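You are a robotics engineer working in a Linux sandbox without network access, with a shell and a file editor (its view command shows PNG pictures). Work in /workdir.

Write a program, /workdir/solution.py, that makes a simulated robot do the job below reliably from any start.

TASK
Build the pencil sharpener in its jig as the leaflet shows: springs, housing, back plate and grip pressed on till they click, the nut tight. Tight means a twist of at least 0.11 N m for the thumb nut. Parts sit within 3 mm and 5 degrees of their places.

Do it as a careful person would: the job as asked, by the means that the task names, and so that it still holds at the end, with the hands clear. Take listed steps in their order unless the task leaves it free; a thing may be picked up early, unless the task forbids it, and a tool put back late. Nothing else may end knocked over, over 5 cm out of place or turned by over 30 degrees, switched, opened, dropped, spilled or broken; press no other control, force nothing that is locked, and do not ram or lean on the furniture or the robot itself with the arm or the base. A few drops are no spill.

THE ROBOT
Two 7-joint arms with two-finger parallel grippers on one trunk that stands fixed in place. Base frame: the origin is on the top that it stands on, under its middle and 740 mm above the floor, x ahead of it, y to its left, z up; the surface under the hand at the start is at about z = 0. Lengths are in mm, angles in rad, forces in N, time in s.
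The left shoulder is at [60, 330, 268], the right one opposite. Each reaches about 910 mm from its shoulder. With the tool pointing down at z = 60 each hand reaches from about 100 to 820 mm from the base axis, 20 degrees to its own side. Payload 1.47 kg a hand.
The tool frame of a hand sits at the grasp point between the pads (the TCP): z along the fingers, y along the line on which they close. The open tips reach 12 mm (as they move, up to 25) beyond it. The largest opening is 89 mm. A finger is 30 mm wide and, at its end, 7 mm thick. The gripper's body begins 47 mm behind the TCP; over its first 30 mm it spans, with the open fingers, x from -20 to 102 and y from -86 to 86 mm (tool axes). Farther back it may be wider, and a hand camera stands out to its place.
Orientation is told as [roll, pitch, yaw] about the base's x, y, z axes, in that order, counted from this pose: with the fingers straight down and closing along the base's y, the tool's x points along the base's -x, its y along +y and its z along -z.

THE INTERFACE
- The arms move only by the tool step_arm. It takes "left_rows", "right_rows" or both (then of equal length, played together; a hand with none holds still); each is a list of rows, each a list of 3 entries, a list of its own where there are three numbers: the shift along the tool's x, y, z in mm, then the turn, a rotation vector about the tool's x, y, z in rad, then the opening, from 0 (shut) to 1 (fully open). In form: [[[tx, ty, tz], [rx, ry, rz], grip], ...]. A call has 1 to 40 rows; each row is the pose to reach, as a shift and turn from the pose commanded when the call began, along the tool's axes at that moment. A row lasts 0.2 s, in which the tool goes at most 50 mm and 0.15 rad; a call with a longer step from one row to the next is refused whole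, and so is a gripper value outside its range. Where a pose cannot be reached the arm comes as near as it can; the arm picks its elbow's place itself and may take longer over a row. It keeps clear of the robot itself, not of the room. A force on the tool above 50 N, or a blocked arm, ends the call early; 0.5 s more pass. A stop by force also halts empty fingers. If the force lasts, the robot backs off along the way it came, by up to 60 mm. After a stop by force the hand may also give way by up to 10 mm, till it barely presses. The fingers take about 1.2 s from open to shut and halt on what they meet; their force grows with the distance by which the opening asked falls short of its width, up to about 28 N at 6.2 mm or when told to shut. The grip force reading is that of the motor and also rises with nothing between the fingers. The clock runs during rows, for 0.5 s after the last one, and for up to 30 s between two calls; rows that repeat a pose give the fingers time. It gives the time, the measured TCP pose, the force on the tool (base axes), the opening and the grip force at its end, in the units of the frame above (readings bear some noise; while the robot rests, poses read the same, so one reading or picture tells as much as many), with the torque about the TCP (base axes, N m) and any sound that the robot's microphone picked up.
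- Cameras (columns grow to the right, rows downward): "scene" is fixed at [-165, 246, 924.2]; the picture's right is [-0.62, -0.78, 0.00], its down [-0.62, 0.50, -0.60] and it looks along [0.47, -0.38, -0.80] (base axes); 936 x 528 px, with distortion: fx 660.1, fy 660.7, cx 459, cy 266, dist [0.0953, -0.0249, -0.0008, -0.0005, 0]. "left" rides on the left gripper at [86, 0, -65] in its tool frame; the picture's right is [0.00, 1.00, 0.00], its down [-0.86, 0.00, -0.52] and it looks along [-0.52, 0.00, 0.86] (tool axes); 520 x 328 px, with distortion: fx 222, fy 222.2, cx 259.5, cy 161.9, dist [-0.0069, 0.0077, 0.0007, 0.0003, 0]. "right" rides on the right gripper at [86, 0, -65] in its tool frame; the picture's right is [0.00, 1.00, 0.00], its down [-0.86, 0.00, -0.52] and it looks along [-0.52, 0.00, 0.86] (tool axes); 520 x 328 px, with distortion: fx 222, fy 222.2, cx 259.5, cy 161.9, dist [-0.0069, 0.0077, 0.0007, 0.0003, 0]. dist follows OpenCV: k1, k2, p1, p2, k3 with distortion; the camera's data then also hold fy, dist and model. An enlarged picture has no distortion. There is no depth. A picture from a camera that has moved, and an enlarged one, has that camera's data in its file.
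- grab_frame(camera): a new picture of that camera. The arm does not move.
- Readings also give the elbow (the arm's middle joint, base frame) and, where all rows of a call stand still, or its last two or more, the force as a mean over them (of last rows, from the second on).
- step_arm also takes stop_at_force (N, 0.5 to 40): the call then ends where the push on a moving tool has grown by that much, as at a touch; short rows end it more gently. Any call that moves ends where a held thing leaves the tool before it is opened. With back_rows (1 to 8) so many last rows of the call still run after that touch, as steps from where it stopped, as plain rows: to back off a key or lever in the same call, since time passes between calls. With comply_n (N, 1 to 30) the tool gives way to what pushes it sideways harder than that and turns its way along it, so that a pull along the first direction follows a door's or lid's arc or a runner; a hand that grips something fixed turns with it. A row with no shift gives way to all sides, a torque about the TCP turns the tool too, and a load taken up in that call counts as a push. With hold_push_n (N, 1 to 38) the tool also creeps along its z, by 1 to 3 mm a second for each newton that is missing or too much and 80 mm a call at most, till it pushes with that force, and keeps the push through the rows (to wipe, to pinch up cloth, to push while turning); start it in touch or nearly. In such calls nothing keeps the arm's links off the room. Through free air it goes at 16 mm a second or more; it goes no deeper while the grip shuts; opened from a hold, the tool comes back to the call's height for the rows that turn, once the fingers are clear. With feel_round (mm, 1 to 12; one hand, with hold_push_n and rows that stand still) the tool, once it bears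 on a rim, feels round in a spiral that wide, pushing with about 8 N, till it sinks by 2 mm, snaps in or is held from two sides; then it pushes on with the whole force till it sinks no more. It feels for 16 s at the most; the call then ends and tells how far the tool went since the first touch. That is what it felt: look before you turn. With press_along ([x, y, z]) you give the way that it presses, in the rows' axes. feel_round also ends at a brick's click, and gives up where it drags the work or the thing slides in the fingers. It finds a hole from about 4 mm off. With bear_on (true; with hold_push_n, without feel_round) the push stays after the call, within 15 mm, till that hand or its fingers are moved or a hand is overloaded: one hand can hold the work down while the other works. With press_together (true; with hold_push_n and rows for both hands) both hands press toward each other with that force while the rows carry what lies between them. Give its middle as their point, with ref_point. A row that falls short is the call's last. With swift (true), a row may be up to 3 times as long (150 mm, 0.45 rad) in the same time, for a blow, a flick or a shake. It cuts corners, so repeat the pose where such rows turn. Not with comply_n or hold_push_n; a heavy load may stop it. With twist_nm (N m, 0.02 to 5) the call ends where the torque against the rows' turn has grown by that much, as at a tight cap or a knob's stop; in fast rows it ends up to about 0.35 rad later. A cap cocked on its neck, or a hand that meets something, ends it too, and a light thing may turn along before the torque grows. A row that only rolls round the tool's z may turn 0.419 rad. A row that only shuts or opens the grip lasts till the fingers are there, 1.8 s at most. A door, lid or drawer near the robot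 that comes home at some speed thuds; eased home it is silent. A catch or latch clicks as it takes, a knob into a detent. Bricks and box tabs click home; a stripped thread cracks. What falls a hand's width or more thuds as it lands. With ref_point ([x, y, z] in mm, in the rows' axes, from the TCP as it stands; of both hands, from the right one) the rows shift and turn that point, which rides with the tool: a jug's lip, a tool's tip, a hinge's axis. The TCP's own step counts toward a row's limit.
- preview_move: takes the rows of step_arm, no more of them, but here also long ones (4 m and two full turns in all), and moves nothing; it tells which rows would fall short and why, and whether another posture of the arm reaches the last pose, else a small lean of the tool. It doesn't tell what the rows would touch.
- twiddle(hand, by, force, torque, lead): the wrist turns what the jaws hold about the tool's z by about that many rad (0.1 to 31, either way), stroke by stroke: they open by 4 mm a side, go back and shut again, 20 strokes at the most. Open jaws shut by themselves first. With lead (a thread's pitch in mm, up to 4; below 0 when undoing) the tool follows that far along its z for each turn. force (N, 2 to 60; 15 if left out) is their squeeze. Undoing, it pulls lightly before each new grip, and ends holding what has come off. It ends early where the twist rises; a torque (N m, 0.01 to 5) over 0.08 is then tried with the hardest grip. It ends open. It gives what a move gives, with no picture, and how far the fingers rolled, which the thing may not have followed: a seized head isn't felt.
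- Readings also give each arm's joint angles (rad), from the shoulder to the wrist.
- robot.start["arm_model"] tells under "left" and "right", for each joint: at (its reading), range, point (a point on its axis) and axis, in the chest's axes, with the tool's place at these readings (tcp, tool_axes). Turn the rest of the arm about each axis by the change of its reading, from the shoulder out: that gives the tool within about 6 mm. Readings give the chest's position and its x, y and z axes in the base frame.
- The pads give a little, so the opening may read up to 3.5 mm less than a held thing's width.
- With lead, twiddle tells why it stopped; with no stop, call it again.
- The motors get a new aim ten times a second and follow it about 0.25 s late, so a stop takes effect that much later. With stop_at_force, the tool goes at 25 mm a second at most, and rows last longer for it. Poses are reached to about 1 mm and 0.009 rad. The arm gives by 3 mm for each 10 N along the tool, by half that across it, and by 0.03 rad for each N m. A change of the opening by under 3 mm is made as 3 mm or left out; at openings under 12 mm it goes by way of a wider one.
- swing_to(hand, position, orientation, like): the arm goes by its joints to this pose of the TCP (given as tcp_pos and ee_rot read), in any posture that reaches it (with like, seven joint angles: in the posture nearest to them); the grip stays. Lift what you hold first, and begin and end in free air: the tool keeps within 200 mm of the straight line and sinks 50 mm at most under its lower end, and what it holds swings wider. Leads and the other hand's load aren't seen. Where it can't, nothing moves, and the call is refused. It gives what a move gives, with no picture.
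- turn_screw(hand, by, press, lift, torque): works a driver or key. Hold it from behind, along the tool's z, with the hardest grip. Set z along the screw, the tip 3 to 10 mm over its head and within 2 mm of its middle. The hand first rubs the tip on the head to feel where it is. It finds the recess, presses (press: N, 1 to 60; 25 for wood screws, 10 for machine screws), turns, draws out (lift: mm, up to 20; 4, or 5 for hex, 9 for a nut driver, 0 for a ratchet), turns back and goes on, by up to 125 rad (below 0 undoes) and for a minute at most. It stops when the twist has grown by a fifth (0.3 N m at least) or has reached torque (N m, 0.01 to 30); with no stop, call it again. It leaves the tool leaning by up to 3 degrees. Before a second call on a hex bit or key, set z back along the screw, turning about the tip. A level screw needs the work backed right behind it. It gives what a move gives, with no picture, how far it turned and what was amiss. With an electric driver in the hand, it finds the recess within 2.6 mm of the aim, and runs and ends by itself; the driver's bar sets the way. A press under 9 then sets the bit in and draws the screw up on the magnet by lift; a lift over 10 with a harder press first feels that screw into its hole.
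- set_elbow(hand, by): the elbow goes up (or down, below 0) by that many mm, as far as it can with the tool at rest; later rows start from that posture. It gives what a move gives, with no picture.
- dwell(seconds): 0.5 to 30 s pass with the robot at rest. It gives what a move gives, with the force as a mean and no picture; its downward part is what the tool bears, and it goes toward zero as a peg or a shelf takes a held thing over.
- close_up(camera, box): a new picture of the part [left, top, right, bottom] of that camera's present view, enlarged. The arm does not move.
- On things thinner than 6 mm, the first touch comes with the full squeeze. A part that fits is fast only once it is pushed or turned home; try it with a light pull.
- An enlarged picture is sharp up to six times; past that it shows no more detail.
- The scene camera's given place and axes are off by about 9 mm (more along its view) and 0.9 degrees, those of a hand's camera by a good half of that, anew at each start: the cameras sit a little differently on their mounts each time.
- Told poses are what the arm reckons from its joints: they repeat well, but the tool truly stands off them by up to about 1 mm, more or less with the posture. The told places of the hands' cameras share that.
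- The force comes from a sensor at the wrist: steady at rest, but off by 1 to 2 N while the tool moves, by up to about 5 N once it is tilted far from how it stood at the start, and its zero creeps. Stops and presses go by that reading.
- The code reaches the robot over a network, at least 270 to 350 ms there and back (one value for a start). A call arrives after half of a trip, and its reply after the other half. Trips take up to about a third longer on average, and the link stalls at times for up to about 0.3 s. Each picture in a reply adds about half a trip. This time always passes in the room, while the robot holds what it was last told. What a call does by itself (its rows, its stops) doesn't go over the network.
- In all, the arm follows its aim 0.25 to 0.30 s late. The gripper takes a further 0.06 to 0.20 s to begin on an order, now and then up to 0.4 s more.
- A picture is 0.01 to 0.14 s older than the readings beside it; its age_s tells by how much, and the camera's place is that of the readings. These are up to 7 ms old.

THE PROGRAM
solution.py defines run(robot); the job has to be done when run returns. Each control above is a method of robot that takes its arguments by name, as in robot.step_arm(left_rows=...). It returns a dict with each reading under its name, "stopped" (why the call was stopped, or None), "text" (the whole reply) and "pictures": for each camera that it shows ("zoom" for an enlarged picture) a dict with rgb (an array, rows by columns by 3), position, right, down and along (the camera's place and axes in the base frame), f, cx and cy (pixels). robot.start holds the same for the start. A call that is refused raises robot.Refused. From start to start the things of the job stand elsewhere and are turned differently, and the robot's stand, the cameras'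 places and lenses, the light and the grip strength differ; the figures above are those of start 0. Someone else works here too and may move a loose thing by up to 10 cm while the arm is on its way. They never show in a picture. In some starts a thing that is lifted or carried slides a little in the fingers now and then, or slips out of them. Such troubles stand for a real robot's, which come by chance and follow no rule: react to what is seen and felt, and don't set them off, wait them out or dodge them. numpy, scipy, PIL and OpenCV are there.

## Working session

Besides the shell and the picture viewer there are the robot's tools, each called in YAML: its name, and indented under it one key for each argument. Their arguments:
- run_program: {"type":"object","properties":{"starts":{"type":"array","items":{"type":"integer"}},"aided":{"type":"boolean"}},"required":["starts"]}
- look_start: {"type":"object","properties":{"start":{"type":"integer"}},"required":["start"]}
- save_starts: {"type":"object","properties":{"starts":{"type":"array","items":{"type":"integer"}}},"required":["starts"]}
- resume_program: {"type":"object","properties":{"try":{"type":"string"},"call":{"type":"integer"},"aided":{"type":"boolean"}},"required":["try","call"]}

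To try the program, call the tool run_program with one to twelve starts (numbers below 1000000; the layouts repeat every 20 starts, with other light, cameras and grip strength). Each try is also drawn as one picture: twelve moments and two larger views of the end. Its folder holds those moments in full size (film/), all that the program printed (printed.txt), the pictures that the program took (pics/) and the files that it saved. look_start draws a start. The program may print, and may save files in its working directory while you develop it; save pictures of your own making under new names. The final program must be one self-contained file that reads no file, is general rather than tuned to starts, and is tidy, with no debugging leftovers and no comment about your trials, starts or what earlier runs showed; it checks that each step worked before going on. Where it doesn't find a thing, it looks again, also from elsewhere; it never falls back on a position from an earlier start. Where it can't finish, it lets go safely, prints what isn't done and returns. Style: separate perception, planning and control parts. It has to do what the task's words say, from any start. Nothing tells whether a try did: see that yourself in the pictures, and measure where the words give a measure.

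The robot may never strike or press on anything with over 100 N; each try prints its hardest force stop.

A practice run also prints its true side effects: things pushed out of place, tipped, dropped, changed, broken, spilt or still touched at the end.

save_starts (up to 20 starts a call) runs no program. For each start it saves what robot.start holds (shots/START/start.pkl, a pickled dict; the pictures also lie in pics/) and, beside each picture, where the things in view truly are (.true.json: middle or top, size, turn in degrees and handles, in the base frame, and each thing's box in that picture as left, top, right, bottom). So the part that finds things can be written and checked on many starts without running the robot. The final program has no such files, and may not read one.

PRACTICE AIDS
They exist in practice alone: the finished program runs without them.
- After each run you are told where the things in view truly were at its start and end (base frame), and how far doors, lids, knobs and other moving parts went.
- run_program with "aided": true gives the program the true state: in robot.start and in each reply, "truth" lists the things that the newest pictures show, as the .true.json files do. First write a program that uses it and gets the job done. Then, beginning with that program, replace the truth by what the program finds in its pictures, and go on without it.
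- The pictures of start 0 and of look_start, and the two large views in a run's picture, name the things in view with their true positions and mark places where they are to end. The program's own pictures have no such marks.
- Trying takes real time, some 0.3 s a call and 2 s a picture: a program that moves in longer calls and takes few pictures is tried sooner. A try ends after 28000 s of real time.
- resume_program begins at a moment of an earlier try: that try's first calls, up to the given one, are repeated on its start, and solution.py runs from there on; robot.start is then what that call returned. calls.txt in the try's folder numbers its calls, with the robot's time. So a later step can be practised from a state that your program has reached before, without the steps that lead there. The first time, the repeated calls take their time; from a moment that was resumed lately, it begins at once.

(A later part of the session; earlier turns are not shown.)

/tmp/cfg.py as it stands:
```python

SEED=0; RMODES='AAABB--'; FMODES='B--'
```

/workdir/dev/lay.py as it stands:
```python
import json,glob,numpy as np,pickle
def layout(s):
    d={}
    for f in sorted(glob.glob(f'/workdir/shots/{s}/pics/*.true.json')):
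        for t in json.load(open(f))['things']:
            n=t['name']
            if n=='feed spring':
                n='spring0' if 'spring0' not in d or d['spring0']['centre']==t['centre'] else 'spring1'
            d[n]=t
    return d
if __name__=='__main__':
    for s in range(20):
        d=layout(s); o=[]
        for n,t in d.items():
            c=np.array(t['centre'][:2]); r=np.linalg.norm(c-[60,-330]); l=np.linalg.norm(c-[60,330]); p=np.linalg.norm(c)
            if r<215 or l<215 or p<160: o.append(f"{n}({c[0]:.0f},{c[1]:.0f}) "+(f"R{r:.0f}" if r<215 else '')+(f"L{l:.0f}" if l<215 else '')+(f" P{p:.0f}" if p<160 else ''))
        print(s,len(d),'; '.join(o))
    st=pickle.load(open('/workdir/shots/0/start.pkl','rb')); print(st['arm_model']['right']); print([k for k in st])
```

```bash
cd /workdir; sed -n 260,505p src/60_job.py
```

```text
        if not world.locate(part, [self.picture_of(part)], 1) or distance(pick.hand(world.poses[part]), hand) > 3.5:
            raise Setback(f"the {part.name} isn't between the fingers")
        arm.open_to(0)
        views = [self.picture_of(part)]
        held = inverse(views[0].hand) @ world.poses[part] @ flat(yaw=pick.turn)
        fit, slid = world.locate_held(part, pick.grasp, held, views)
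        if fit.score < World.SEEN or not -5 < arm.opening - pick.grasp.width < 2.5:
            arm.open_to(pick.grasp.opening)
            raise Setback(f"the fingers didn't get hold of the {part.name}")
        world.lift(part)
        self.load, arm.load_width = Load(pick, fit.pose if slid else held, fit.pose), arm.opening
        arm.go([drawn_back(arm.aim, 35 + 25 * max(0.0, pick.grasp.lean))], stop_at_force=12)
        self.measure_load()

    def measure_load(self, views=None):
        load, part = self.load, self.load.pick.part
        corners = apply(load.pose, part.shape.corners)
        fit, slid = self.world.locate_held(part, load.pick.grasp, load.taken, views or [self.arm.picture_of(corners, 15)])
        if slid or fit.score < World.SEEN:
            fit, slid = self.world.locate_held(part, load.pick.grasp, load.taken, [self.arm.picture_of(corners, 50)])
        if fit.score < World.SEEN:
            load.doubt = 30.0
            raise Setback(f"the {part.name} isn't seen in the fingers")
        load.taken, load.held, load.doubt = fit.pose if slid else load.taken, fit.pose, 0.0

    def release(self, pose, gap, rise):
        """Lets the part go where it stands, and draws the fingers up."""
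        pick, self.load = self.load.pick, None
        self.world.put(pick.part, pose)
        pick.arm.open_to(pick.grasp.width + gap)
        pick.arm.go([shifted(pick.arm.aim, dz=rise)], stride=15)

    def set_down(self):
        """Lowers the part till it touches.  If it does so early, and again in another place, it hangs lower than it seems.

        One that had fallen over is looked for anew, as it may roll or stand otherwise than thought.
        """
        arm, load = self.arm, self.load
        with suppress(Setback):
            self.measure_load()
        above = self.travel_to_any(arm, (shifted(hand, dz=20 + load.doubt) for hand in self.planner.spots(load)))
        arm.follow([shifted(above, dz=-23 - load.doubt)], stop_at_force=4)
        if above[2, 3] - arm.pose[2, 3] < 15 and not load.bumped:
            load.bumped = True
            self.planner.bumps.append(above)
            arm.go([shifted(above, dz=20)])
            raise Setback(f"something is in the way of the {load.pick.part.name}")
        self.release(load.pick.part.shape.on_table(load.pose), 10, 35)
        if tilt_of(load.pick.grasp.frame) > 0.3:
            self.world.forget(load.pick.part)

    # ----- Fitting -----

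    def fit(self):
        world, arm, load = self.world, self.builder, self.load
        part = load.pick.part
        height, base = part.halts[0]
        target = world.target(part, base, height)
        self.travel(arm, load.hand_for(shifted(target, dz=max(height + 10, world.top + 18 - target[2, 3]))))
        self.measure_load()
        for number, (height, base) in enumerate(part.halts):
            if number:
                self.feel_down(target, height, height + 1.5)
            target = self.line_up(height, base)
        self.feel_down(target, part.rest if part.slides_home else part.rest - 2.5, part.rest + part.leeway)
        if part.clicks and not arm.press():
            load.tries += 1
            raise Setback(f"the {part.name} didn't click")
        rest = flat(z=part.rest) if part is NUT else leaning(CRANK_SAG * (part is CRANK))
        world.fitted.append(part)
        self.release(flat(*load.pose[:2, 3], target[2, 3], yaw_of(load.pose)) @ rest, 5, 45)

    def line_up(self, height, base):
        """Halts the part above its seat, measures it and what it has to meet, and brings the two in line; returns the seat."""
        world, arm, load = self.world, self.builder, self.load
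        part = load.pick.part
        halt = load.hand_for(shifted(world.target(part, base, height), dz=height)) @ flat(part.peek)
        arm.follow([shifted(halt, dz=arm.aim[2, 3] - halt[2, 3]), halt], stop_at_force=5)
        if distance(arm.pose, halt) > 3:
            raise Setback(f"the {part.name} met something above its seat")
        both = np.r_[apply(load.pose, part.shape.corners), apply(world.frame @ part.seat, part.shape.corners)]
        views = [self.picture_of(JIG), arm.picture_of(both, 2)]
        self.measure_load(views)
        if not load.ready:
            raise Setback(f"the {part.name} has slid in the fingers")
        extra = [(part.shape, views[0].hand @ load.held)]
        world.locate_jig(views, extra)
        if base is not JIG:
            world.locate_fitted(base, views, extra)
        target = world.target(part, base, height)
        arm.arrive(load.hand_for(shifted(target, dz=height)), 0.025 if height > 20 or part.turns == ROUND else 0.0)
        return target

    def feel_down(self, target, goal, enough):
        """Lowers the part towards a height above its seat; where it catches before it is low enough, it is tried a little aside."""
        arm, load = self.builder, self.load
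        part = load.pick.part
        probes = [shifted(target, dx, dy) for dx, dy in self.PROBES]
        if part is CRANK:
            probes[1:1] = [target @ flat(yaw=turn) for turn in (0.14, -0.14)]
        for number, probe in enumerate(probes):
            hand = load.hand_for(probe)
            if number:
                arm.go([shifted(arm.aim, dz=2.5)])
                arm.arrive(shifted(hand, dz=arm.pose[2, 3] - hand[2, 3]), 0.0)
            gently = part.touch < 2 and arm.aim[2, 3] - hand[2, 3] < goal + 12
            arm.follow([shifted(hand, dz=goal)], 0.4 if gently else Arm.ROW_SHIFT, stop_at_force=part.touch if gently else max(part.touch, 3))
            if arm.pose[2, 3] - hand[2, 3] < enough:
                return
        load.tries += 1
        raise Setback(f"the {part.name} catches on something")

    def sides_of(self, part):
        """Yields pictures of a fitted part: from where the hand is, then from two more sides."""
        yield self.picture_of(part, 10)
        for turn in (-1.2, 1.2):
            self.travel(self.builder, turned(self.builder.base, flat(*self.world.poses[part][:2, 3], self.world.top + 45), turn))
            yield self.picture_of(part, 10)

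    def inspect(self, part):
        """Looks, from several sides if need be, whether a part that was let go sits in its seat."""
        world, arm = self.world, self.builder
        for view in self.sides_of(part):
            views = [view]
            if part in (ROLLER, RING, HOUSING, BACK, COLLAR):
                views.append(arm.picture_of(apply(world.poses[SPINDLE], [(0, 0, 50), (0, 0, 84)]), 12))
                world.locate_fitted(SPINDLE, views, [])
            if world.seated(part, views):
                return
        world.fitted.remove(part)
        world.forget(part)
        raise Setback(f"the {part.name} isn't in its seat")

    # ----- The spindle, the nut and the crank -----

    def set_spindle(self):
        """Turns the spindle by its shaft till its arm points at the drawer."""
        for _ in range(4):
            angle = self.world.locate_spindle(list(self.sides_of(SPINDLE)))
            if abs(angle) < 0.3:
                return
            self.hand_over_axis(angle / 2, SPINDLE.seat[2, 3] + 54)
            self.builder.roll(-angle)
            self.builder.go([shifted(self.builder.aim, dz=40)], stride=15)
        raise Setback("the spindle doesn't stay in its place")

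    def hand_over_axis(self, turn, tip=NUT.seat[2, 3] + 5.5):
        """Brings the builder's open fingers beside the nut, or with their tips at another height on the spindle."""
        arm, goal = self.builder, turned(self.builder.base, self.world.frame @ flat(z=tip + finger_reach(24)), turn)
        if distance(arm.aim, goal) > 8:
            self.travel(arm, shifted(goal, dz=40), 34)
            arm.go([goal], stop_at_force=6)
            return
        if arm.opening < 33:
            arm.open_to(34)
        arm.swing(goal)

    def crank_angle(self):
        """How far the crank stands from its place, as seen from beside the nut."""
        for turn in (2.6, 0.8, -1.2):
            self.hand_over_axis(turn)
            view = self.builder.picture_of(apply(self.world.frame @ CRANK.seat, at_height(circle(0, 0, 55), 12)))
            angle = self.world.locate_crank([view])
            if angle is not None:
                return angle
        raise Setback("the crank isn't seen")

    def stroke(self, sweep):
        """Turns the nut clockwise.  The hand bears down on it meanwhile, which brakes the spindle."""
        self.hand_over_axis(2.6)
        return self.builder.roll(-sweep, hold_push_n=6, twist_nm=0.06)

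    def run_nut_down(self):
        """Turns the nut till the crank turns with it."""
        for _ in range(7):
            self.stroke(5.2)
        angle = self.crank_angle()
        for _ in range(8):
            sweep = float(np.clip(angle % (2 * np.pi), 1.5, 5.2))
            stopped, expected = self.stroke(sweep), angle - sweep
            angle = self.crank_angle()
            if stopped or abs(wrap(angle - expected)) < 0.4:
                return
        raise Setback("the nut doesn't come down on the crank")

    def set_crank(self, tolerance=0.025):
        """Turns the crank to its place by the nut.  The pads pull the nut's flats into line, so each turn begins where the last ended."""
        turn = np.inf
        for _ in range(6):
            angle = self.crank_angle()
            if abs(angle) < tolerance:
                return
            turn = turn if abs(turn - angle) < 2.6 else angle / 2
            self.hand_over_axis(turn)
            self.builder.roll(-angle)
            turn -= angle
        raise Setback("the crank doesn't stay in its place")

    def tighten_nut(self):
        """Twists the nut while the helper's fingers stand in the crank's way."""
        helper = self.helper
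        self.set_crank(0.5)
        plan = self.planner.crank_stop()
        if plan is None:
            raise Stuck("the left hand can't get to the crank")
        (high, ready, stop), turn, angle = plan
        self.hand_over_axis(turn)
        try:
            helper.swing(high)
            helper.go([ready, stop @ flat(z=30)])
            helper.go([stop], stop_at_force=6)
            for _ in range(12):
                self.hand_over_axis(turn)
                if "torque asked for" in (self.builder.twiddle(angle, self.THREAD_PITCH, self.NUT_TORQUE) or ""):
                    break
            else:
                raise Setback("the nut doesn't get tight")
        finally:
            if distance(helper.aim, stop) < distance(high, stop) - 5:
                helper.go([ready, high], stride=20)
            helper.swing(self.planner.parking[helper])
        self.crank_angle()
        if not self.world.seated(NUT, [self.picture_of(NUT, 10)]):
            raise Setback("the nut doesn't sit on the crank")

    # ----- Giving up -----

    def let_go(self):
        """Sets down what is held, and takes the hand away."""
        with suppress(Setback):
            self.back_off()
        with suppress(Setback):
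            if self.load:
                self.set_down()
        with suppress(Setback):
            self.withdraw()


def run(robot):
    job = Job(robot)
    try:
        job.run()
        print("The sharpener is built.")
    except Stuck as reason:
        job.let_go()
        print(f"Stopped: {reason}. Not done: {'; '.join(name for name, _ in job.todo)}.")
```

```bash
cd /workdir; sed -n 232,262p src/40_plan.py; cat src/38_world.py
```

```text
        lengthwise = frames(pose @ from_vector([0, 0, part.shape.height / 2, np.pi / 2, 0, 0]))[0]
        ways += [Grasp(0, 0, 0.6, part.shape.height, yaw, aside, 0, 8, lengthwise) for yaw in (0, np.pi) for aside in (0, 14, -14)]
    for grasp in ways:
        stance = part.stance(inverse(grasp.hand))
        drop = distance(over_table(stance @ grasp.hand, grasp.width), stance @ grasp.hand)
        costs.append(2 * tilt_of(stance) + drop / 10 - grasp.gape / 10 + (pose @ grasp.frame)[2, 3] / 10)
    return list(zip(ways, np.subtract(costs, min(costs, default=0))))


class Planner:
    """Chooses grasps, ways, places to look from and places to set a part down."""

    # Lean, aside and gape of a grasp.  Wide open, the fingers reach farther round the robot's base.
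    SLANTS = ([(lean, aside, 12) for lean, aside in ((0, 0), (0.15, 8), (0.3, 12), (0.45, 13), (0.6, 14), (0.3, 7), (0.36, 4), (0.4, 1))]
              + [(0.5, aside, gape) for aside in (12, 10.5, 9, 8, 7, 6, 4.5, 3, 1, -1) for gape in (45, 90)]
              + [(0.3, 2, 90), (0.25, -2, 90)])
    MOST_TURN, OVERBEND = 2.85, 0.135

    def __init__(self, world, builder, helper):
        self.world, self.builder, self.helper = world, builder, helper
        self.refused, self.bumps, self.parking, self.parked = [], [], {}, {}
        for arm in (builder, helper):
            self.choose_parking(arm)

    def choose_parking(self, arm):
        """Finds a pose high up and inside the work area for an arm to wait in."""
        for azimuth in (0, 0.4, -0.4, 0.8, -0.8):
            self.parking[arm] = from_polar(arm.base, 260, azimuth, 600)
            self.parked[arm] = arm.joints.skeleton(arm.joints.solve(self.parking[arm]))
            if self.world.holds(self.parked[arm]):
                return
class World:
    """Where the things stand, which parts are still on their pegs, and which are in the jig."""

    AREA = np.array([(-280, -580), (220, 520)])
    ROOM_ENDS = (350, 540)
    SEEN, SEATED = 0.3, 0.4

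    def __init__(self, bases):
        self.stand = [(TRUNK, flat())] + [(ARM_BASE, flat(*base)) for base in bases]
        self.poses, self.last_seen, self.pegged, self.fitted = {}, {}, list(PEGS), []
        self.table, self.touched = np.zeros((0, 2)), set()

    @property
    def frame(self):
        """The jig's frame, or a place ahead of the robot as long as the jig isn't found."""
        return self.poses.get(JIG, flat(280))

    @property
    def top(self):
        """The height of what is built so far."""
        return max(self.poses[part][2, 3] + part.shape.height for part in [JIG, *self.fitted])

    def holds(self, skeleton):
        """Whether an arm keeps well off the walls beyond the table, or at least no nearer to them than its shoulder."""
        points = apply(inverse(self.frame), skeleton)[:, :2]
        return bool((points < np.maximum(self.ROOM_ENDS, points[0] + 20)).all())

    def bodies(self, *without):
        return [(thing.shape, pose) for thing, pose in self.poses.items() if thing not in without]

    def around(self, pose, *without):
        """The bodies that may hide something at this place."""
        return [(shape, at) for shape, at in self.stand + self.bodies(LEAFLET, *without) if distance(at, pose) < shape.radius + 140]

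    def members(self, thing):
        """The thing itself and what sits fast on it."""
        riders = {BLOCK: self.pegged, JIG: [part for part in self.fitted if part not in TURNING]}
        return [thing] + riders.get(thing, [])

    def shape(self, thing):
        """A thing's shape with all that sits fast on it."""
        if thing is BLOCK:
            return joined([(BLOCK.shape, flat())] + [(part.shape, PEGS[part]) for part in self.pegged])
        if thing is JIG and self.fitted:
            return joined([(part.shape, inverse(self.frame) @ self.poses[part]) for part in self.members(JIG)])
        return thing.shape

    def holder(self, part):
        return BLOCK if part in self.pegged else part

    def loose(self):
        """The things that stand on the table by themselves, the largest first."""
        things = [BLOCK] + [part for part in STEPS if part not in self.pegged + self.fitted]
        return sorted(things, key=lambda thing: -len(thing.shape.tops) * thing.shape.spacing ** 2)

    def put(self, thing, pose):
        """Notes where a thing is; what is on the block or in the jig goes with it."""
        if thing is BLOCK:
            self.poses.update({part: pose @ PEGS[part] for part in self.pegged})
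        if thing is JIG:
            self.poses.update({part: pose @ inverse(self.frame) @ self.poses[part] for part in self.fitted})
        self.poses[thing] = self.last_seen[thing] = pose
        if abs(pose[2, 3]) < 3:
            self.table = np.r_[self.table, apply(pose, thing.shape.corners[::3])[:, :2]]

    def forget(self, thing):
        for member in self.members(thing):
            self.poses.pop(member, None)

    def lift(self, part):
        """Notes that a part is in a hand."""
        self.forget(part)
        self.pegged = [other for other in self.pegged if other is not part]

    def foreseen(self, part):
        """The world as it will be when this part's turn has come."""
        later = copy(self)
        later.fitted = STEPS[:STEPS.index(part)]
        later.poses = {**self.poses, **{other: self.frame @ other.seat for other in later.fitted}}
        return later

    def cells(self):
        """Points all over the part of the table where things may stand."""
        return apply(self.frame, at_height(grid(*self.AREA, 25), 0))

    def open_table(self, view):
        """The mask of the pixels that show the part of the table where things may be."""
        points = apply(inverse(self.frame), view.onto_plane(np.indices(view.size).T, 0))[..., :2]
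        inside = ((points > self.AREA[0]) & (points < self.AREA[1])).all(-1)
        return inside * view.free_of(self.stand + self.bodies(JIG, BLOCK, *STEPS))

    def seek(self, thing, views):
        """The best fit for a thing that stands somewhere on the table."""
        cells = self.cells()[:, :2]
        fit = search(views, self.shape(thing), thing.turns, cells.min(0), cells.max(0), self.stand + self.bodies())
        return replace(fit, pose=thing.shape.on_table(fit.pose))

    def seek_fallen(self, part, views, place=None):
        """The best fit for a part that may also lie on its side, or on the things near a place."""
        known = self.bodies(LEAFLET)
        strays = [StrayEdges(view, self.open_table(view), known) for view in views]
        tops = np.vstack([apply(pose, shape.tops) for shape, pose in known])
        tops = [] if place is None else tops[np.linalg.norm(tops[:, :2] - place[:2, 3], axis=1) < 110, 2]
        return best_of([self.seek(part, views), *(search_fallen(strays, part, levels, known) for levels in ([0], tops) if len(levels))])

    def review(self, views):
        """Forgets the loose things that these views don't show where they were."""
        for thing in self.loose():
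            if thing in self.poses:
                shape, pose = self.shape(thing), self.poses[thing]
                others = self.around(pose, *self.members(thing))
                if share_in_view(views, shape, pose, others) > 0.8:
                    fit = examine(views, shape, pose, thing.turns, others)
                    if fit.score < 0.8 * thing.sure or distance(fit.pose, pose) > 6:
                        self.forget(thing)

    def locate(self, thing, views, doubt):
        """Measures a thing's place from near by, given how far off it may be; tells whether it is there."""
        shape, pose = self.shape(thing), self.poses[thing]
        spread = (doubt, doubt, 0.1, 1e-4, 1e-4, 1e-4 if thing.turns == ROUND and tilt_of(pose) < 0.1 else 0.03 * doubt)
        widths = (2.5, 1.5, 0.8, 0.4, 0.2, 0.2)[0 if doubt > 2 else 1:]
        fit = refine(views, shape, pose, spread, self.around(pose, *self.members(thing)), widths, flat(*pose[:3, 3]))
        if fit.score > self.SEEN:
            self.put(thing, fit.pose)
        return fit.score > self.SEEN

    def locate_jig(self, views, extra):
        others = extra + [(part.shape, self.poses[part]) for part in self.fitted if part in TURNING]
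        fit = refine(views, self.shape(JIG), self.frame, (0.7, 0.7, 0.3, 1e-4, 1e-4, 0.003), others, (0.8, 0.4, 0.2, 0.2))
        if fit.score > self.SEEN:
            self.put(JIG, upright(fit.pose))

    def locate_fitted(self, part, views, extra):
        """Measures how a part sits in the jig.  The spindle leans in its bush and turns by itself."""
        pose = self.poses[part]
        others = extra + self.around(pose, part)
        if part is SPINDLE:
            fit, *turned = (refine(views, part.shape, pose @ flat(yaw=turn), (0.4, 0.4, 0.05, 0.015, 0.015, 0.1), others,
                                   (1.2, 0.8, 0.4, 0.2, 0.15), pivot=pose @ flat(z=10)) for turn in (0, -0.25, 0.25))
            fit = best_of(turned) if best_of(turned).score > fit.score + 0.02 else fit
        else:
            spread = (0.5, 0.5, 0.05, 1e-4, 1e-4, 1e-4 if part.turns == ROUND else 0.03)
            fit = refine(views, part.shape, pose, spread, others, (0.8, 0.4, 0.2, 0.2))
        if fit.score > 0.9 * part.sure:
            self.poses[part] = fit.pose
        if part is SPINDLE and ROLLER in self.fitted:
            self.poses[ROLLER] = self.target(ROLLER, SPINDLE, 28)

    def seated(self, part, views):
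        """Whether the views show a part in its seat."""
        pose = self.poses[part]
        spread = (1, 1, 0.3, 0.015, 0.03 if part is CRANK else 0.015, 1e-4 if part.turns == ROUND else 0.05)
        fit = refine(views, part.shape, pose, spread, self.around(pose, part))
        if fit.score < self.SEATED or distance(fit.pose, pose) > 2.2:
            return False
        if part not in (CRANK, NUT):
            self.locate_fitted(part, views, [])
        return True

    def locate_spindle(self, views):
        """Finds which way the spindle's arm points; gives the angle from its place."""
        pose = self.poses[SPINDLE]
        fit = find_heading(views, SPINDLE.shape, pose, (0.5, 0.5, 0.3, 0.015, 0.015, 0.1), self.around(pose, SPINDLE))
        self.poses[SPINDLE] = pose @ flat(yaw=yaw_of(fit.pose) - yaw_of(pose))
        return wrap(yaw_of(fit.pose) - yaw_of(self.frame @ SPINDLE.seat))

    def locate_crank(self, views):
        """Finds which way the crank points; gives the angle from its place, or None."""
        seat = self.frame @ CRANK.seat
        shape = joined([(CRANK.shape, flat())] + [(GRIP.shape, inverse(CRANK.seat) @ GRIP.seat)] * (GRIP in self.fitted))
        fit = find_heading(views, shape, seat, (0.5, 0.5, 0.3, 0.005, 0.03, 0.1), self.around(seat, CRANK, GRIP))
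        if fit.score < self.SEEN:
            return None
        self.poses[CRANK] = flat(*fit.pose[:2, 3], seat[2, 3], yaw_of(fit.pose))
        self.poses.update({part: self.poses[CRANK] @ inverse(CRANK.seat) @ part.seat for part in (NUT, GRIP) if part in self.fitted})
        return wrap(yaw_of(fit.pose) - yaw_of(seat))

    def locate_held(self, part, grasp, held, views):
        """A part's pose in the hand's frame, and whether it has slid from how it was held.

        It slides in the plane of the pads, and any way but down takes more proof.
        """
        hand = views[0].hand
        pose, pivot = hand @ held, hand @ flat(-grasp.aside, 0, 6 - finger_reach(grasp.width))
        others, twist = self.around(pose, part), 1e-4 if part.turns == ROUND else 0.1
        firm = refine(views, part.shape, pose, (1, 1, 0.2, 0.003, 0.01, twist if part is SPINDLE else twist / 5), others, pivot=pivot)

        def slides(shifts, drops, tips):
            return [shifted(pivot @ flat(x) @ leaning(tip) @ inverse(pivot) @ pose, dz=-drop) for x, drop, tip in product(shifts, drops, tips)]

        def credit(fit):
            shift = apply(fit.pose, part.shape.middle) - apply(pose, part.shape.middle)
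            return fit.score - 0.06 - np.clip(0.02 * (np.hypot(*shift[:2]) + max(0.0, shift[2])), 0.02, 0.2)

        guesses = slides([0], (0, 5), (0, -0.2, 0.2))
        if firm.score < 0.5:
            guesses += likeliest(views, part.shape, slides((-6, 0, 6), range(0, 36, 5), np.linspace(-0.9, 0.9, 13)), others, 6)
        loose = max((refine(views, part.shape, guess, (3, 1, 3, 0.003, 0.12, twist), others, (2, 1.2, 0.8, 0.4, 0.2, 0.2), pivot)
                     for guess in guesses), key=credit)
        slid = credit(loose) > firm.score
        fit = loose if slid else firm
        return replace(fit, pose=inverse(hand) @ fit.pose), slid

    def target(self, part, base, height):
        """Where a part has to go, judged by the part that it meets on its way down from that height."""
        seat = self.frame @ part.seat
        met, last = (self.poses[other] @ inverse(other.seat) @ part.seat for other in (base, part.halts[-1][1]))
        turns_with_it = part.turns != ROUND and part.halts[-1][1].turns != ROUND
        return flat(*apply(met, (0, 0, height / 2))[:2], seat[2, 3], yaw_of(last if turns_with_it else seat))
```

```bash
cd /workdir; cat dev/e4.py; cat dev/cfg.py; cat dev/fake.py | head -120; grep -n "seated\|^!!\|^==" runs/047_start130/log.txt | cut -c1-170 | head -90
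```

```text
# experiment: let parts fall during their carry, and see whether they are recovered
def hook(job):
    r=G['r']; rnd=np.random.default_rng(int(abs(sum(r.start['right_tcp_pos'])*10))+SEED); f0=job.fit; done=set()
    plan={p:rnd.choice(list(MODES.get(p,RMODES if p.turns==ROUND else FMODES))) for p in STEPS}
    if r.start['right_tcp_pos'][1]>0: plan={p:'-' for p in STEPS}
    log('PLAN',{p.name:str(m) for p,m in plan.items() if m!='-'})
    def fit():
        load=job.load; arm=job.arm; part=load.pick.part; W=job.world; mode=plan[part]
        if part in done or mode=='-': return f0()
        done.add(part); height,base=part.halts[0]; target=W.target(part,base,height)
        hover=load.hand_for(shifted(target,dz=max(height+10,W.top+18-target[2,3])))
        if mode=='A':
            job.travel_to_any(arm,(shifted(h,dz=50) for h in job.planner.spots(load)))
            for lean in(-1.0,0.7):
                g=arm.aim@leaning(lean); g=shifted(g,dz=12-min(part.shape.heights(g@load.held).min(),finger_tips(g,20)[:,2].min()))
                if job.planner.obstacles(arm,5.).room(hand_boxes(arm.opening+12),[g])>0 and arm.can_follow([g]): arm.go([g]); break
            arm.open_to(arm.opening+12)
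        elif mode=='B':
            go0=arm.go
            def go(poses,**k):
                if len(poses)<4 or 'stop_at_force' in k: return go0(poses,**k)
                path=steps_along([arm.aim,*poses],24,.14); far=[i for i,p in enumerate(path) if distance_across(p@load.held,W.frame@flat(-21))>120 and i<38] or [0]
                n=rnd.choice(far); path=path[:n+3]; rows=arm.rows(path); g=(arm.opening+12)/FULL_OPENING
                for q in rows[arm.side+'_rows'][n:]: q[2]=g
                arm.call('step_arm',**rows); arm.aim=arm.pose; arm.grip=g; arm.load_width=None; log('DROP B',part.name,load.pose[:3,3]); raise Setback('dropped on purpose')
            arm.go=go
            try: job.travel(arm,hover)
            finally: del arm.go
            return f0()
        else:
            job.travel(arm,hover)
            if mode=='D': job.line_up(height,base)
            arm.open_to(arm.opening+12)
        log('DROP',mode,part.name,load.pose[:3,3]); raise Setback('dropped on purpose')
    job.fit=fit

SEED=2; MODES={SPINDLE:'BBBC-',DRAWER:'----AB'}; RMODES='-'; FMODES='-'; CAP=3300
# offline kinematic test of the planner + job logic
exec(open('/workdir/dev/t7.py').read().split("def tints")[0])
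import lay,traceback
TR[RING]=('ring gear',np.pi/4,0)
def truth_of(s):
    T=dict(lay.layout(s)); J=None
    for f in glob.glob(f'runs/03[01]_start{s}/a.pkl'):
        d=pickle.load(open(f,'rb')); T.update(d['truth']); J=d.get('jig',J)
    if J is None:
        J=pickle.load(open('dev/jigs.pkl','rb')).get(s) if os.path.exists('dev/jigs.pkl') else None
    P={p:tpose(T,p) for p in TR}; t=T['leaflet']; P[LEAFLET]=flat(*t['centre'][:2],.4,np.radians(t['yaw']+90)); P[JIG]=J
    return P
class Fake:
    class Refused(Exception): pass
    def __init__(s,k):
        s.start=pickle.load(open(f'shots/{k}/start.pkl','rb')); s.r=dict(s.start,stopped=None); s.n=0; s.t=0
        s.K={n:Kinematics(s.start['arm_model'][n],s.start['chest position']) for n in('left','right')}; s.width=None; s.held=False
    def pose(s,n): return rigid(Rotation.from_euler('xyz',s.r[n+'_ee_rot']).as_matrix(),s.r[n+'_tcp_pos'])
    def set(s,n,p):
        s.r=dict(s.r,stopped=None,heard=None); s.r[n+'_tcp_pos']=p[:3,3]; s.r[n+'_ee_rot']=Rotation.from_matrix(p[:3,:3]).as_euler('xyz'); s.n+=1
    def step_arm(s,**a):
        n='left' if 'left_rows' in a else 'right'; rows=a[n+'_rows']; assert 1<=len(rows)<=40; r=rows[-1]
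        d=np.linalg.norm(np.diff([[0,0,0]]+[q[0] for q in rows],axis=0),axis=1); assert d.max()<50
        s.t+=1+(max(d.sum()/25,.2*len(rows)) if 'stop_at_force' in a else .2*len(rows))
        s.set(n,s.pose(n)@from_vector(np.r_[r[0]*TOOL_AXES,r[1]*TOOL_AXES])); w=r[2]*88.8
        s.r[n+'_grip_width']=max(w,s.width or 0) if w==0 else w
        if w>0 and s.held: s.width=None
        s.held=w==0
        if len(rows)==2 and rows[0]==rows[1]: s.r['heard']='snap'
        return s.r
    def swing_to(s,hand,position,orientation,like):
        s.set(hand,rigid(Rotation.from_euler('xyz',orientation).as_matrix(),position)); s.t+=3
        if like is None: print('   no like',position)
        else: s.r[hand+'_joint angles']=like
        return s.r
    def preview_move(s,**a): return dict(text='every row is in reach')
    def twiddle(s,**a): return dict(s.r,stopped='torque asked for')
def test(k):
    P=truth_of(k)
    if P[JIG] is None: print(k,'no jig'); return
    r=Fake(k); j=Job(r); W=j.world; log=[]; t0=time.time()
    class V:
        def __init__(s,a): s.hand=a.pose
    Arm.picture=lambda a,box: V(a)
    def survey(things,near,stations=9):
        j.use(j.builder); c=W.cells(); j.travel_to_any(j.builder,j.planner.viewpoints(c,np.exp(-np.linalg.norm(c[:,:2]-near[:2,3],axis=1)/150)),0)
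        for t in things:
            if P.get(t) is not None: W.put(t,W.last_seen.get(t,P[t]))
            else: log.append('?'+t.name)
        return [t for t in things if t not in W.poses]
    j.survey=survey
    globals()['find_leaflet']=lambda v,f: Fit(P[LEAFLET],1.)
    globals()['calibrate']=lambda v,sh,p,o,m: (log.append('cal%d'%len(v)),(Fit(p,1.),m))[1]
    W.locate=lambda *a: True; W.locate_jig=W.locate_fitted=lambda *a: None; W.seated=lambda *a: True; B=iter([2.]+[0.]*99); W.locate_spindle=lambda v: next(B)
    W.locate_held=lambda p,g,h,v: (Fit(h,1.),False); A=iter([1.,-.5]+[0.]*99); W.locate_crank=lambda v: next(A)
    g0=j.grasp
    def grasp(pk):
        r.width=pk.grasp.width; g=pk.grasp; po=polar(pk.arm.base,pk.hand(W.poses[pk.part]))
        if not pk.to_fit or pk.cost>.79 and not os.environ.get('DROP'): log.append(f"{pk.part.name}:{'fit' if pk.to_fit else 'FETCH'} {pk.arm.side[0]} r{po[0]:.0f} t{po[3]:.1f} l{g.lean}/{g.aside} w{g.width} c{pk.cost:.1f}")
        g0(pk)
    j.grasp=grasp
    if os.environ.get('DROP'):
        rnd=np.random.default_rng(k+int(os.environ['DROP'])); f0=j.fit; done=set(); lost={}
        def fit():
            p=j.load.pick.part
            if p.turns!=ROUND or p in done: return f0()
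            done.add(p); a=j.load.pose[:2,3]; ob=j.planner.obstacles(j.arm); tr=cKDTree(ob.points[ob.points[:,2]<100,:2])
            while True:
                xy=a+(W.frame[:2,3]-a)*rnd.uniform()+rnd.normal(0,40,2)
                tilt=np.pi if rnd.uniform()<.2 and p not in(BUSH,COLLAR) else np.pi/2
                lost[p]=p.shape.on_table(flat(*xy,0,rnd.uniform(0,6.3))@leaning(tilt)@flat(yaw=rnd.uniform(0,6)))
                if tr.query(apply(lost[p],p.shape.corners)[:,:2])[0].min()>7: break
            log.append('\n  DROP %s t%.1f r%.0f gap%.0f'%(p.name,tilt,polar(j.builder.base,lost[p])[0],tr.query(xy)[0])); j.arm.load_width=None; r.width=None; raise Setback('slip')
        j.fit=fit
        def sf(p,V,place=None): log.append('v%d'%len(V)); return Fit(lost.pop(p) if p in lost else W.last_seen[p],1.)
        W.seek_fallen=sf
    for name,step in j.todo:
        try: j.persist(name,step)
        except Stuck as e:
            log.append('STUCK '+str(e)); pickle.dump((k,{q.name:v for q,v in {**W.last_seen,**W.poses}.items() if q in W.poses or 'fit the '+q.name==name},[q.name for q in W.fitted],[q.name for q in W.pegged],name[8:]),open('/tmp/stuck_%d_%s.pkl'%(k,name[8:].replace(' ','')),'wb')); p=[p for p in STEPS if name=='fit the '+p.name]
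            if p: W.lift(p[0]); W.fitted.append(p[0]); W.put(p[0],W.frame@p[0].seat); j.load=None; j.arm.load_width=None
    print(k,'calls',r.n,'t',round(r.t),'cpu',round(time.time()-t0),'|',' | '.join(log),flush=True)
if __name__=='__main__':
    for k in sys.argv[1:]: test(int(k))
2:== find the jig call 0 t 0.0 real 0 cpu 0 pics 0
6:== saved after find the jig call 37
7:== find the parts call 37 t 66.5 real 88 cpu 7 pics 13
25:== saved after find the parts call 63
26:== fit the chuck call 63 t 103.0 real 150 cpu 19 pics 31
40:  009 seated chuck 0.68 [-0.7 -0.3 -0.7|-0.001 -0.000 0.002] seat [-0.8 0.1 -0.7|-0.001 -0.000 0.005] True truth[0.3 0.6 0.2] yaw -90.0 tilt 0
41:== saved after fit the chuck call 93
42:== fit the front plate call 93 t 147.1 real 210 cpu 21 pics 39
56:  018 seated front plate 0.65 [-0.2 -0.2 -0.1|0.000 -0.001 0.000] seat [-0.5 -0.5 -0.1|0.000 -0.001 -0.004] True truth[0.5 0.8 0.2] yaw -90.0 tilt 0
57:== saved after fit the front plate call 121
58:== fit the spring 1 call 121 t 193.2 real 272 cpu 25 pics 47
76:  029 seated spring 1 0.60 [0.1 -0.2 0.1|-0.007 -0.017 0.000] seat [0.0 0.2 0.1|-0.007 -0.017 0.004] True truth[-0.1  0.7  0.4] yaw -120.0 tilt 0
77:== saved after fit the spring 1 call 152
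78:== fit the spring 2 call 152 t 238.2 real 340 cpu 28 pics 56
96:  040 seated spring 2 0.63 [0.2 -0.4 0.1|-0.010 -0.016 -0.000] seat [0.7 0.1 0.1|-0.010 -0.016 0.004] True truth[-0.1  0.8 -0.1] yaw -114.0 tilt 0
97:== saved after fit the spring 2 call 185
98:== fit the bush call 185 t 287.3 real 422 cpu 30 pics 65
117:  053 seated bush 0.86 [-0.3 -0.4 0.0|-0.003 0.002 -0.000] seat [-0.9 -0.5 0.0|-0.003 0.002 -0.001] True truth[ 0.1  0.6 -0.3] yaw -67.0 tilt 0
118:== saved after fit the bush call 216
119:== fit the drawer call 216 t 336.0 real 489 cpu 33 pics 75
134:  063 seated drawer 0.55 [0.2 -0.3 0.2|-0.000 -0.006 -0.001] seat [-0.4 -0.5 0.2|-0.000 -0.006 -0.001] True truth[-0.1  0.7 -0.4] yaw -90.0 tilt 0
135:== saved after fit the drawer call 245
136:== fit the spindle call 245 t 380.4 real 547 cpu 36 pics 83
145:!! Setback in 'fit the spindle': dropped on purpose. call 263
173:  086 seated spindle 0.51 [-0.9 -0.9 -0.1|0.001 -0.002 0.172] seat [0.2 -0.1 -0.1|0.001 -0.002 0.175] True truth[ 0.7 -0.7  0.1] yaw -153.0 tilt 0
174:== saved after fit the spindle call 354
175:== turn the spindle to its place call 354 t 626.9 real 998 cpu 130 pics 134
180:== saved after turn the spindle to its place call 379
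181:== fit the roller call 379 t 670.2 real 1055 cpu 135 pics 141
197:  100 seated roller 0.54 [-0.3 0.2 -0.0|0.002 0.003 0.000] seat [-0.3 0.8 -0.0|0.002 0.003 0.000] True truth[ 0.9  0.9 -0. ] yaw -88.0 tilt 0
198:== saved after fit the roller call 409
199:== fit the ring gear call 409 t 712.4 real 1117 cpu 138 pics 151
224:  116 seated ring gear 0.60 [-0.1 -0.5 -0.3|-0.004 -0.006 -0.005] seat [-0.4 0.2 -0.3|-0.004 -0.006 0.002] True truth[ 0.7 -0.1  0.6] yaw -45.0 tilt 0
225:== saved after fit the ring gear call 461
226:== fit the housing call 461 t 797.2 real 1230 cpu 144 pics 165
242:!! Setback in 'fit the housing': the housing has slid in the fingers. call 500
280:!! Setback in 'fit the housing': the housing catches on something. call 611
284:!! Setback in 'fit the housing': the housing has slid in the fingers. call 621
321:!! Setback in 'fit the housing': the housing catches on something. call 731
325:!! Setback in 'fit the housing': the housing has slid in the fingers. call 741
346:!! Setback in 'fit the housing': the housing has slid in the fingers. call 797
366:!! Setback in 'fit the housing': the housing has slid in the fingers. call 843
385:!! Setback in 'fit the housing': the housing has slid in the fingers. call 887
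407:!! Setback in 'fit the housing': the housing has slid in the fingers. call 936
427:!! Setback in 'fit the housing': the housing has slid in the fingers. call 984
431:!! Stopped: can't fit the housing call 998
432:== end call 998 t 1677.7 real 3036 cpu 267 pics 260
```

```bash
cd /workdir; cat src/15_parts.py | sed -n 150,348p; sed -n 212,236p src/40_plan.py
```

```text
    for r, high in ((8.6, 20), (6.5, 25)):
        shape.solid(circle(0, 0, r), 19, high, "cream")
        shape.arc(0, 0, high, r)
    return shape


def nut_shape():
    shape = Shape(0.6)
    shape.cylinder(0, 0, 12, 4, 13, "brass", weight=0.5)
    shape.arc(0, 0, 13, 2.8, side=-1, weight=3)
    shape.solid(circle(0, 0, 6.8), 0, 4, "brass", [circle(0, 0, 2.8)])
    shape.arc(0, 0, 0, 6.8)
    shape.arc(0, 0, 0, 2.8, side=-1, weight=2)
    return shape


def leaflet_shape():
    """A white sheet on a board that leans back towards x."""
    shape = Shape(4.0)
    foot, top, half = np.array([-97.5, 0, 5]), np.array([52, 0, 263]), np.array([0, 210, 0])
    for side, end in ((-1, foot), (1, top)):
        shape.line(foot + side * half, top + side * half, (0, side, 0))
        shape.line(end - half, end + half, side * unit(top - foot))
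    stairs = np.linspace(foot, top, 21)
    for (x0, _, z0), (x1, _, z1) in zip(stairs, stairs[1:]):
        shape.solid(rectangle(x0, x1 + 4, -210, 210), z0 - 5, z1, "white", clear=True)
    return shape


def arm_base_shape():
    shape = Shape(2.0)
    shape.solid(circle(0, 0, 63), 0, 10, "white")
    for low, high in ((0, 30), (30, 60), (60, 100), (100, 150), (150, 210)):
        shape.solid(circle(0, 0, 47), low, high, "white")
    shape.solid(circle(0, 0, 60), 210, 320, "white")
    return shape


def trunk_shape():
    shape = Shape(2.0)
    for low, high in ((0, 20), (20, 60)):
        shape.solid(circle(0, 0, 50), low, high, "dark")
    shape.solid(rectangle(-50, 75, -25, 25), 85, 118, "dark")
    shape.solid(circle(-75, 0, 36), 85, 125, "dark")
    for low in range(120, 720, 40):
        shape.solid(circle(-0.3 * (low - 100), 0, 25), low, low + 40, "dark")
    return shape


FULL_OPENING = 88.8
PAD_HALF_WIDTH = 16.0
TOOL_AXES = np.array([-1.0, 1.0, -1.0])


def finger_reach(opening):
    """How far the tips lie beyond the TCP; the fingers swing on links."""
    return float(np.sqrt(55 ** 2 - (opening / 2 - 8.93) ** 2) - 30.04)


def finger_boxes(opening):
    """The fingers as boxes (x0, x1, y0, y1, z0) in the hand's frame."""
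    tip, gap = -finger_reach(opening), opening / 2
    finger = [(-16, 16, gap, gap + 7, tip), (-8, 8, gap + 7, gap + 14, tip + 8), (-18, 18, gap, gap + 30, tip + 41),
              (-20, 20, gap, gap + 42, tip + 55), (-9, 9, gap, gap + 52, tip + 61)]
    return finger + [(x0, x1, -y1, -y0, z) for x0, x1, y0, y1, z in finger]


def hand_boxes(opening):
    body = [(-24, 24, -53, 53, 48), (-38, 38, -53, 53, 75), (0, 64, -22, 22, 80), (-48, 48, -48, 48, 130)]
    return finger_boxes(opening) + body + [(-104, 0, -40, 40, 67), (-122, 0, -40, 40, 84)]


def fingers_shape(opening):
    """What the fingers hide from the hand's own camera."""
    shape = Shape()
    for x0, x1, y0, y1, z in finger_boxes(opening):
        shape.solid(rectangle(x0, x1, y0, y1), z, 80, "black")
    return shape


@dataclass
class Grasp:
    """Where the fingers take a part: a spot on it, the height of the tips, its width there and the hand's heading.

    aside puts the spot that far towards the camera's edge of the pads.  The hand leans about the lower corners of its tips.
    gape is how much wider than the part the fingers are opened.  All this is told in the part's frame, or in one set in it.
    """
    x: float
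    y: float
    tip: float
    width: float
    yaw: float
    aside: float = 0.0
    lean: float = 0.0
    gape: float = 12.0
    frame: np.ndarray = field(default_factory=flat)

    @property
    def hand(self):
        """The hand's pose in the part's frame."""
        edge = np.copysign(PAD_HALF_WIDTH, self.lean)
        corner = flat(self.x, self.y, self.tip, self.yaw) @ flat(self.aside - edge) @ leaning(self.lean)
        return self.frame @ corner @ flat(edge, 0, finger_reach(self.width))

    @property
    def opening(self):
        return min(self.width + self.gape, FULL_OPENING)


def grasps(x, y, tip, width, yaw=np.pi, ways=2, aside=0.0):
    return [Grasp(x, y, tip, width, yaw + i * 2 * np.pi / ways, aside) for i in range(ways)]


@dataclass(eq=False)
class Part:
    """A thing on the table, and for the sharpener's parts how it is taken and fitted.

    turns: in how many ways it looks the same when turned.  seat: its place in the jig's frame.
    halts: the heights above the seat at which it is lined up, each with the part that it has to meet.
    grasps: how it is held to be fitted, best first.  handles: how else it may be held to be moved.
    rest: the height above the seat at which it comes to a stop, or is let go if the fingers have no room lower down.
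    leeway: how much higher it may stop and still count as in.
    peek: how far the hand stands back along its x at a halt, so that the part doesn't hide what it has to meet.
    touch: the force at which its last descent is stopped.
    sure: the score from which on a search counts as having found it.  sure_fallen: the same for a close look after a fall.
    leans: between which angles the hand may lean as it puts the part down.
    """
    name: str
    shape: Shape
    turns: int = 1
    seat: np.ndarray = None
    halts: list = ()
    grasps: list = ()
    handles: list = ()
    rest: float = 0.0
    leeway: float = 1.4
    slides_home: bool = False
    clicks: bool = False
    peek: float = 0.0
    touch: float = 5.0
    sure: float = 0.55
    sure_fallen: float = 0.6
    leans: tuple = (-1.2, 0.7)

    @property
    def waists(self):
        """Where it is taken when it has fallen over; a round part near the top of its widest stretch."""
        if self.turns == ROUND:
            top = max(self.shape.prisms, key=lambda prism: (prism.corner_max[0], prism.high)).high
            return grasps(0, 0, top - 5, self.grasps[0].width, ways=12)
        return [replace(grasp, tip=grasp.tip + 10) for grasp in (*self.handles, *self.grasps)]

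    def stance(self, held):
        """How it is set down by a hand that holds it so and has no heading: as near to upright as the hand can lean."""
        x, y, z = held[:3, :3] @ self.shape.rests[:, 2, :3].T
        leans = np.arctan2(x, z)
        too_far = (np.abs(y) > 0.35) | (leans != leans.clip(*self.leans))
        costs = 10 * too_far - self.shape.rests[:, 2, 2] + (np.abs(y) + np.abs(leans)) / 10
        return self.shape.on_table(leaning(leans[costs.argmin()]) @ held)


CRANK_SAG = 0.16
TRUNK, ARM_BASE = trunk_shape(), arm_base_shape()
JIG = Part("jig", jig_shape(), seat=flat(), sure=0.22)
BLOCK = Part("pegged block", block_shape())
LEAFLET = Part("leaflet", leaflet_shape())
CHUCK = Part("chuck", chuck_shape(), 1, flat(0, 0, 10), [(21, JIG)], grasps(-11.75, 0, 3, 46),
             grasps(*RODS[0], 20, 5, ways=12) + grasps(*RODS[1], 20, 5, ways=12))
FRONT = Part("front plate", front_plate_shape(), 1, flat(0, 0, 22.5), [(38, JIG)], grasps(-20, 0, 2, 58),
             grasps(*POSTS[0], 28, 8, ways=12) + grasps(*POSTS[1], 28, 8, ways=12))
SPRINGS = [Part(f"spring {i + 1}", spring_shape(), ROUND, flat(x, y, 30.5), [(30, CHUCK)], grasps(0, 0, 20, 10, 0.75 * np.pi),
                rest=2.2, clicks=True) for i, (x, y) in enumerate(RODS)]
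BUSH = Part("bush", sleeve_shape(8, 14, 4.05, "brass"), ROUND, flat(0, 0, 30.5), [(48, FRONT), (8, FRONT)],
            grasps(0, 0, 8, 16, 1.25 * np.pi, aside=12.7), grasps(0, 0, 2, 16, ways=1), rest=1.5, slides_home=True, touch=1.5)
DRAWER = Part("drawer", drawer_shape(), 1, flat(-54, 0, 22.5), [(16, FRONT)], grasps(0, 0, 32, 46),
              grasps(0, 0, 32, 42, np.pi / 2), sure=0.42, sure_fallen=0.4)
SPINDLE = Part("spindle", spindle_shape(), 1, flat(0, 0, 34.5, np.pi), [(14, BUSH)], grasps(0, 0, 46, 8, 0),
               grasps(0, 0, 50, 8, ways=12), leeway=6, sure_fallen=0.4, leans=(-0.4, 0.7))
ROLLER = Part("roller", roller_shape(), ROUND, flat(-ROLLER_ORBIT, 0, 49.5), [(29, SPINDLE)], grasps(0, 0, 20, 12),
              rest=13, slides_home=True, peek=3)
RING = Part("ring gear", ring_gear_shape(), 2, flat(0, 0, 70.5), [(14, FRONT)], grasps(0, 0, 2, 42, 0.75 * np.pi),
            [Grasp(0, 0, 1.5, 42, 0.75 * np.pi + turn) for turn in (0, -0.3, 0.3, -0.55, 0.55)] + [Grasp(0, 0, 1.5, 56, np.pi / 4)])
HOUSING = Part("housing", housing_shape(), 1, flat(0, 0, 30.5), [(56, FRONT), (8, FRONT)], grasps(-26, 0, 36, 58),
               grasps(-80.5, 0, 36, 3, np.pi / 2) + grasps(28.5, 0, 36, 3, np.pi / 2), rest=1.4, clicks=True)
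BACK = Part("back plate", back_plate_shape(), 1, flat(0, 0, 79.5), [(41, SPINDLE), (7, HOUSING)], grasps(-22, 0, 4.5, 58),
            rest=0.7, clicks=True)
COLLAR = Part("collar", sleeve_shape(9, 8, 4.85, "black"), ROUND, flat(0, 0, 90.5), [(32, SPINDLE)], grasps(0, 0, 2, 18, ways=4),
              grasps(0, 0, 0.6, 18, ways=1), peek=8)
CRANK = Part("crank", crank_shape(), 1, flat(0, 0, 99.5), [(23, SPINDLE)], grasps(-8, 0, 2, 18),
             grasps(-CRANK_LENGTH, 0, 10, 5, ways=24), peek=8)
NUT = Part("thumb nut", nut_shape(), ROUND, flat(0, 0, 107.5), [(15, SPINDLE)], grasps(0, 0, 5, 24, ways=4),
           grasps(0, 0, 0.8, 24, ways=1), rest=5, peek=12, touch=3)
GRIP = Part("grip", grip_shape(), ROUND, flat(-CRANK_LENGTH, 0, 107.5), [(20, CRANK)], grasps(0, 0, 10, 17, ways=4),
            rest=0.9, clicks=True, peek=6, sure=0.38)
STEPS = [CHUCK, FRONT, *SPRINGS, BUSH, DRAWER, SPINDLE, ROLLER, RING, HOUSING, BACK, COLLAR, CRANK, NUT, GRIP]
PEGS = {SPINDLE: flat(-70, 0, 2), ROLLER: flat(-15, 0, 12), SPRINGS[0]: flat(30, 0, 12), SPRINGS[1]: flat(75, 0, 12)}
TURNING = [SPINDLE, ROLLER, CRANK, NUT, GRIP]


def awkwardness(part, grasp):
    """The cost of a grasp on a standing part.  The more the pads' edge slants, the higher up it crosses the part's middle."""
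    missed = (PAD_HALF_WIDTH - grasp.aside) * np.tan(grasp.lean)
    return (0.7 * (grasp.width < 10) + 3 * grasp.lean + (grasp.gape - 12) / 150
            + max(0.0, missed - 1.5) / 2 + 2 * max(0.0, grasp.tip + missed + 2.5 - part.shape.height))


def rescues(part, pose):
    """Grasps for a part that has fallen over; the more upright and gently it can be set down, the less they cost."""
    ways, costs, floor = [], [], max(TABLE_HEIGHT, part.shape.heights(pose).min())

    def frames(spot):
        return [inverse(pose) @ flat(*spot[:2, 3], z, yaw_of(spot)) for z in sorted({max(floor, spot[2, 3] - depth) for depth in (14, 6)})]

    for waist in part.waists:
        spot = pose @ flat(waist.x, waist.y, waist.tip, waist.yaw)
        if abs(spot[2, 1]) < 0.27:
            ways += [Grasp(0, 0, 0.6, waist.width, 0, aside, lean, gape, frame) for frame in frames(spot) for gape in (12, 5)
                     for lean, aside in ((-1.1, -16), (0.47, 13), (0.65, 13), (0, 0), (0, 13), (0, -13))]
    if part.turns == ROUND and abs(pose[2, 2]) < 0.2:
        lengthwise = frames(pose @ from_vector([0, 0, part.shape.height / 2, np.pi / 2, 0, 0]))[0]
        ways += [Grasp(0, 0, 0.6, part.shape.height, yaw, aside, 0, 8, lengthwise) for yaw in (0, np.pi) for aside in (0, 14, -14)]
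    for grasp in ways:
        stance = part.stance(inverse(grasp.hand))
        drop = distance(over_table(stance @ grasp.hand, grasp.width), stance @ grasp.hand)
```

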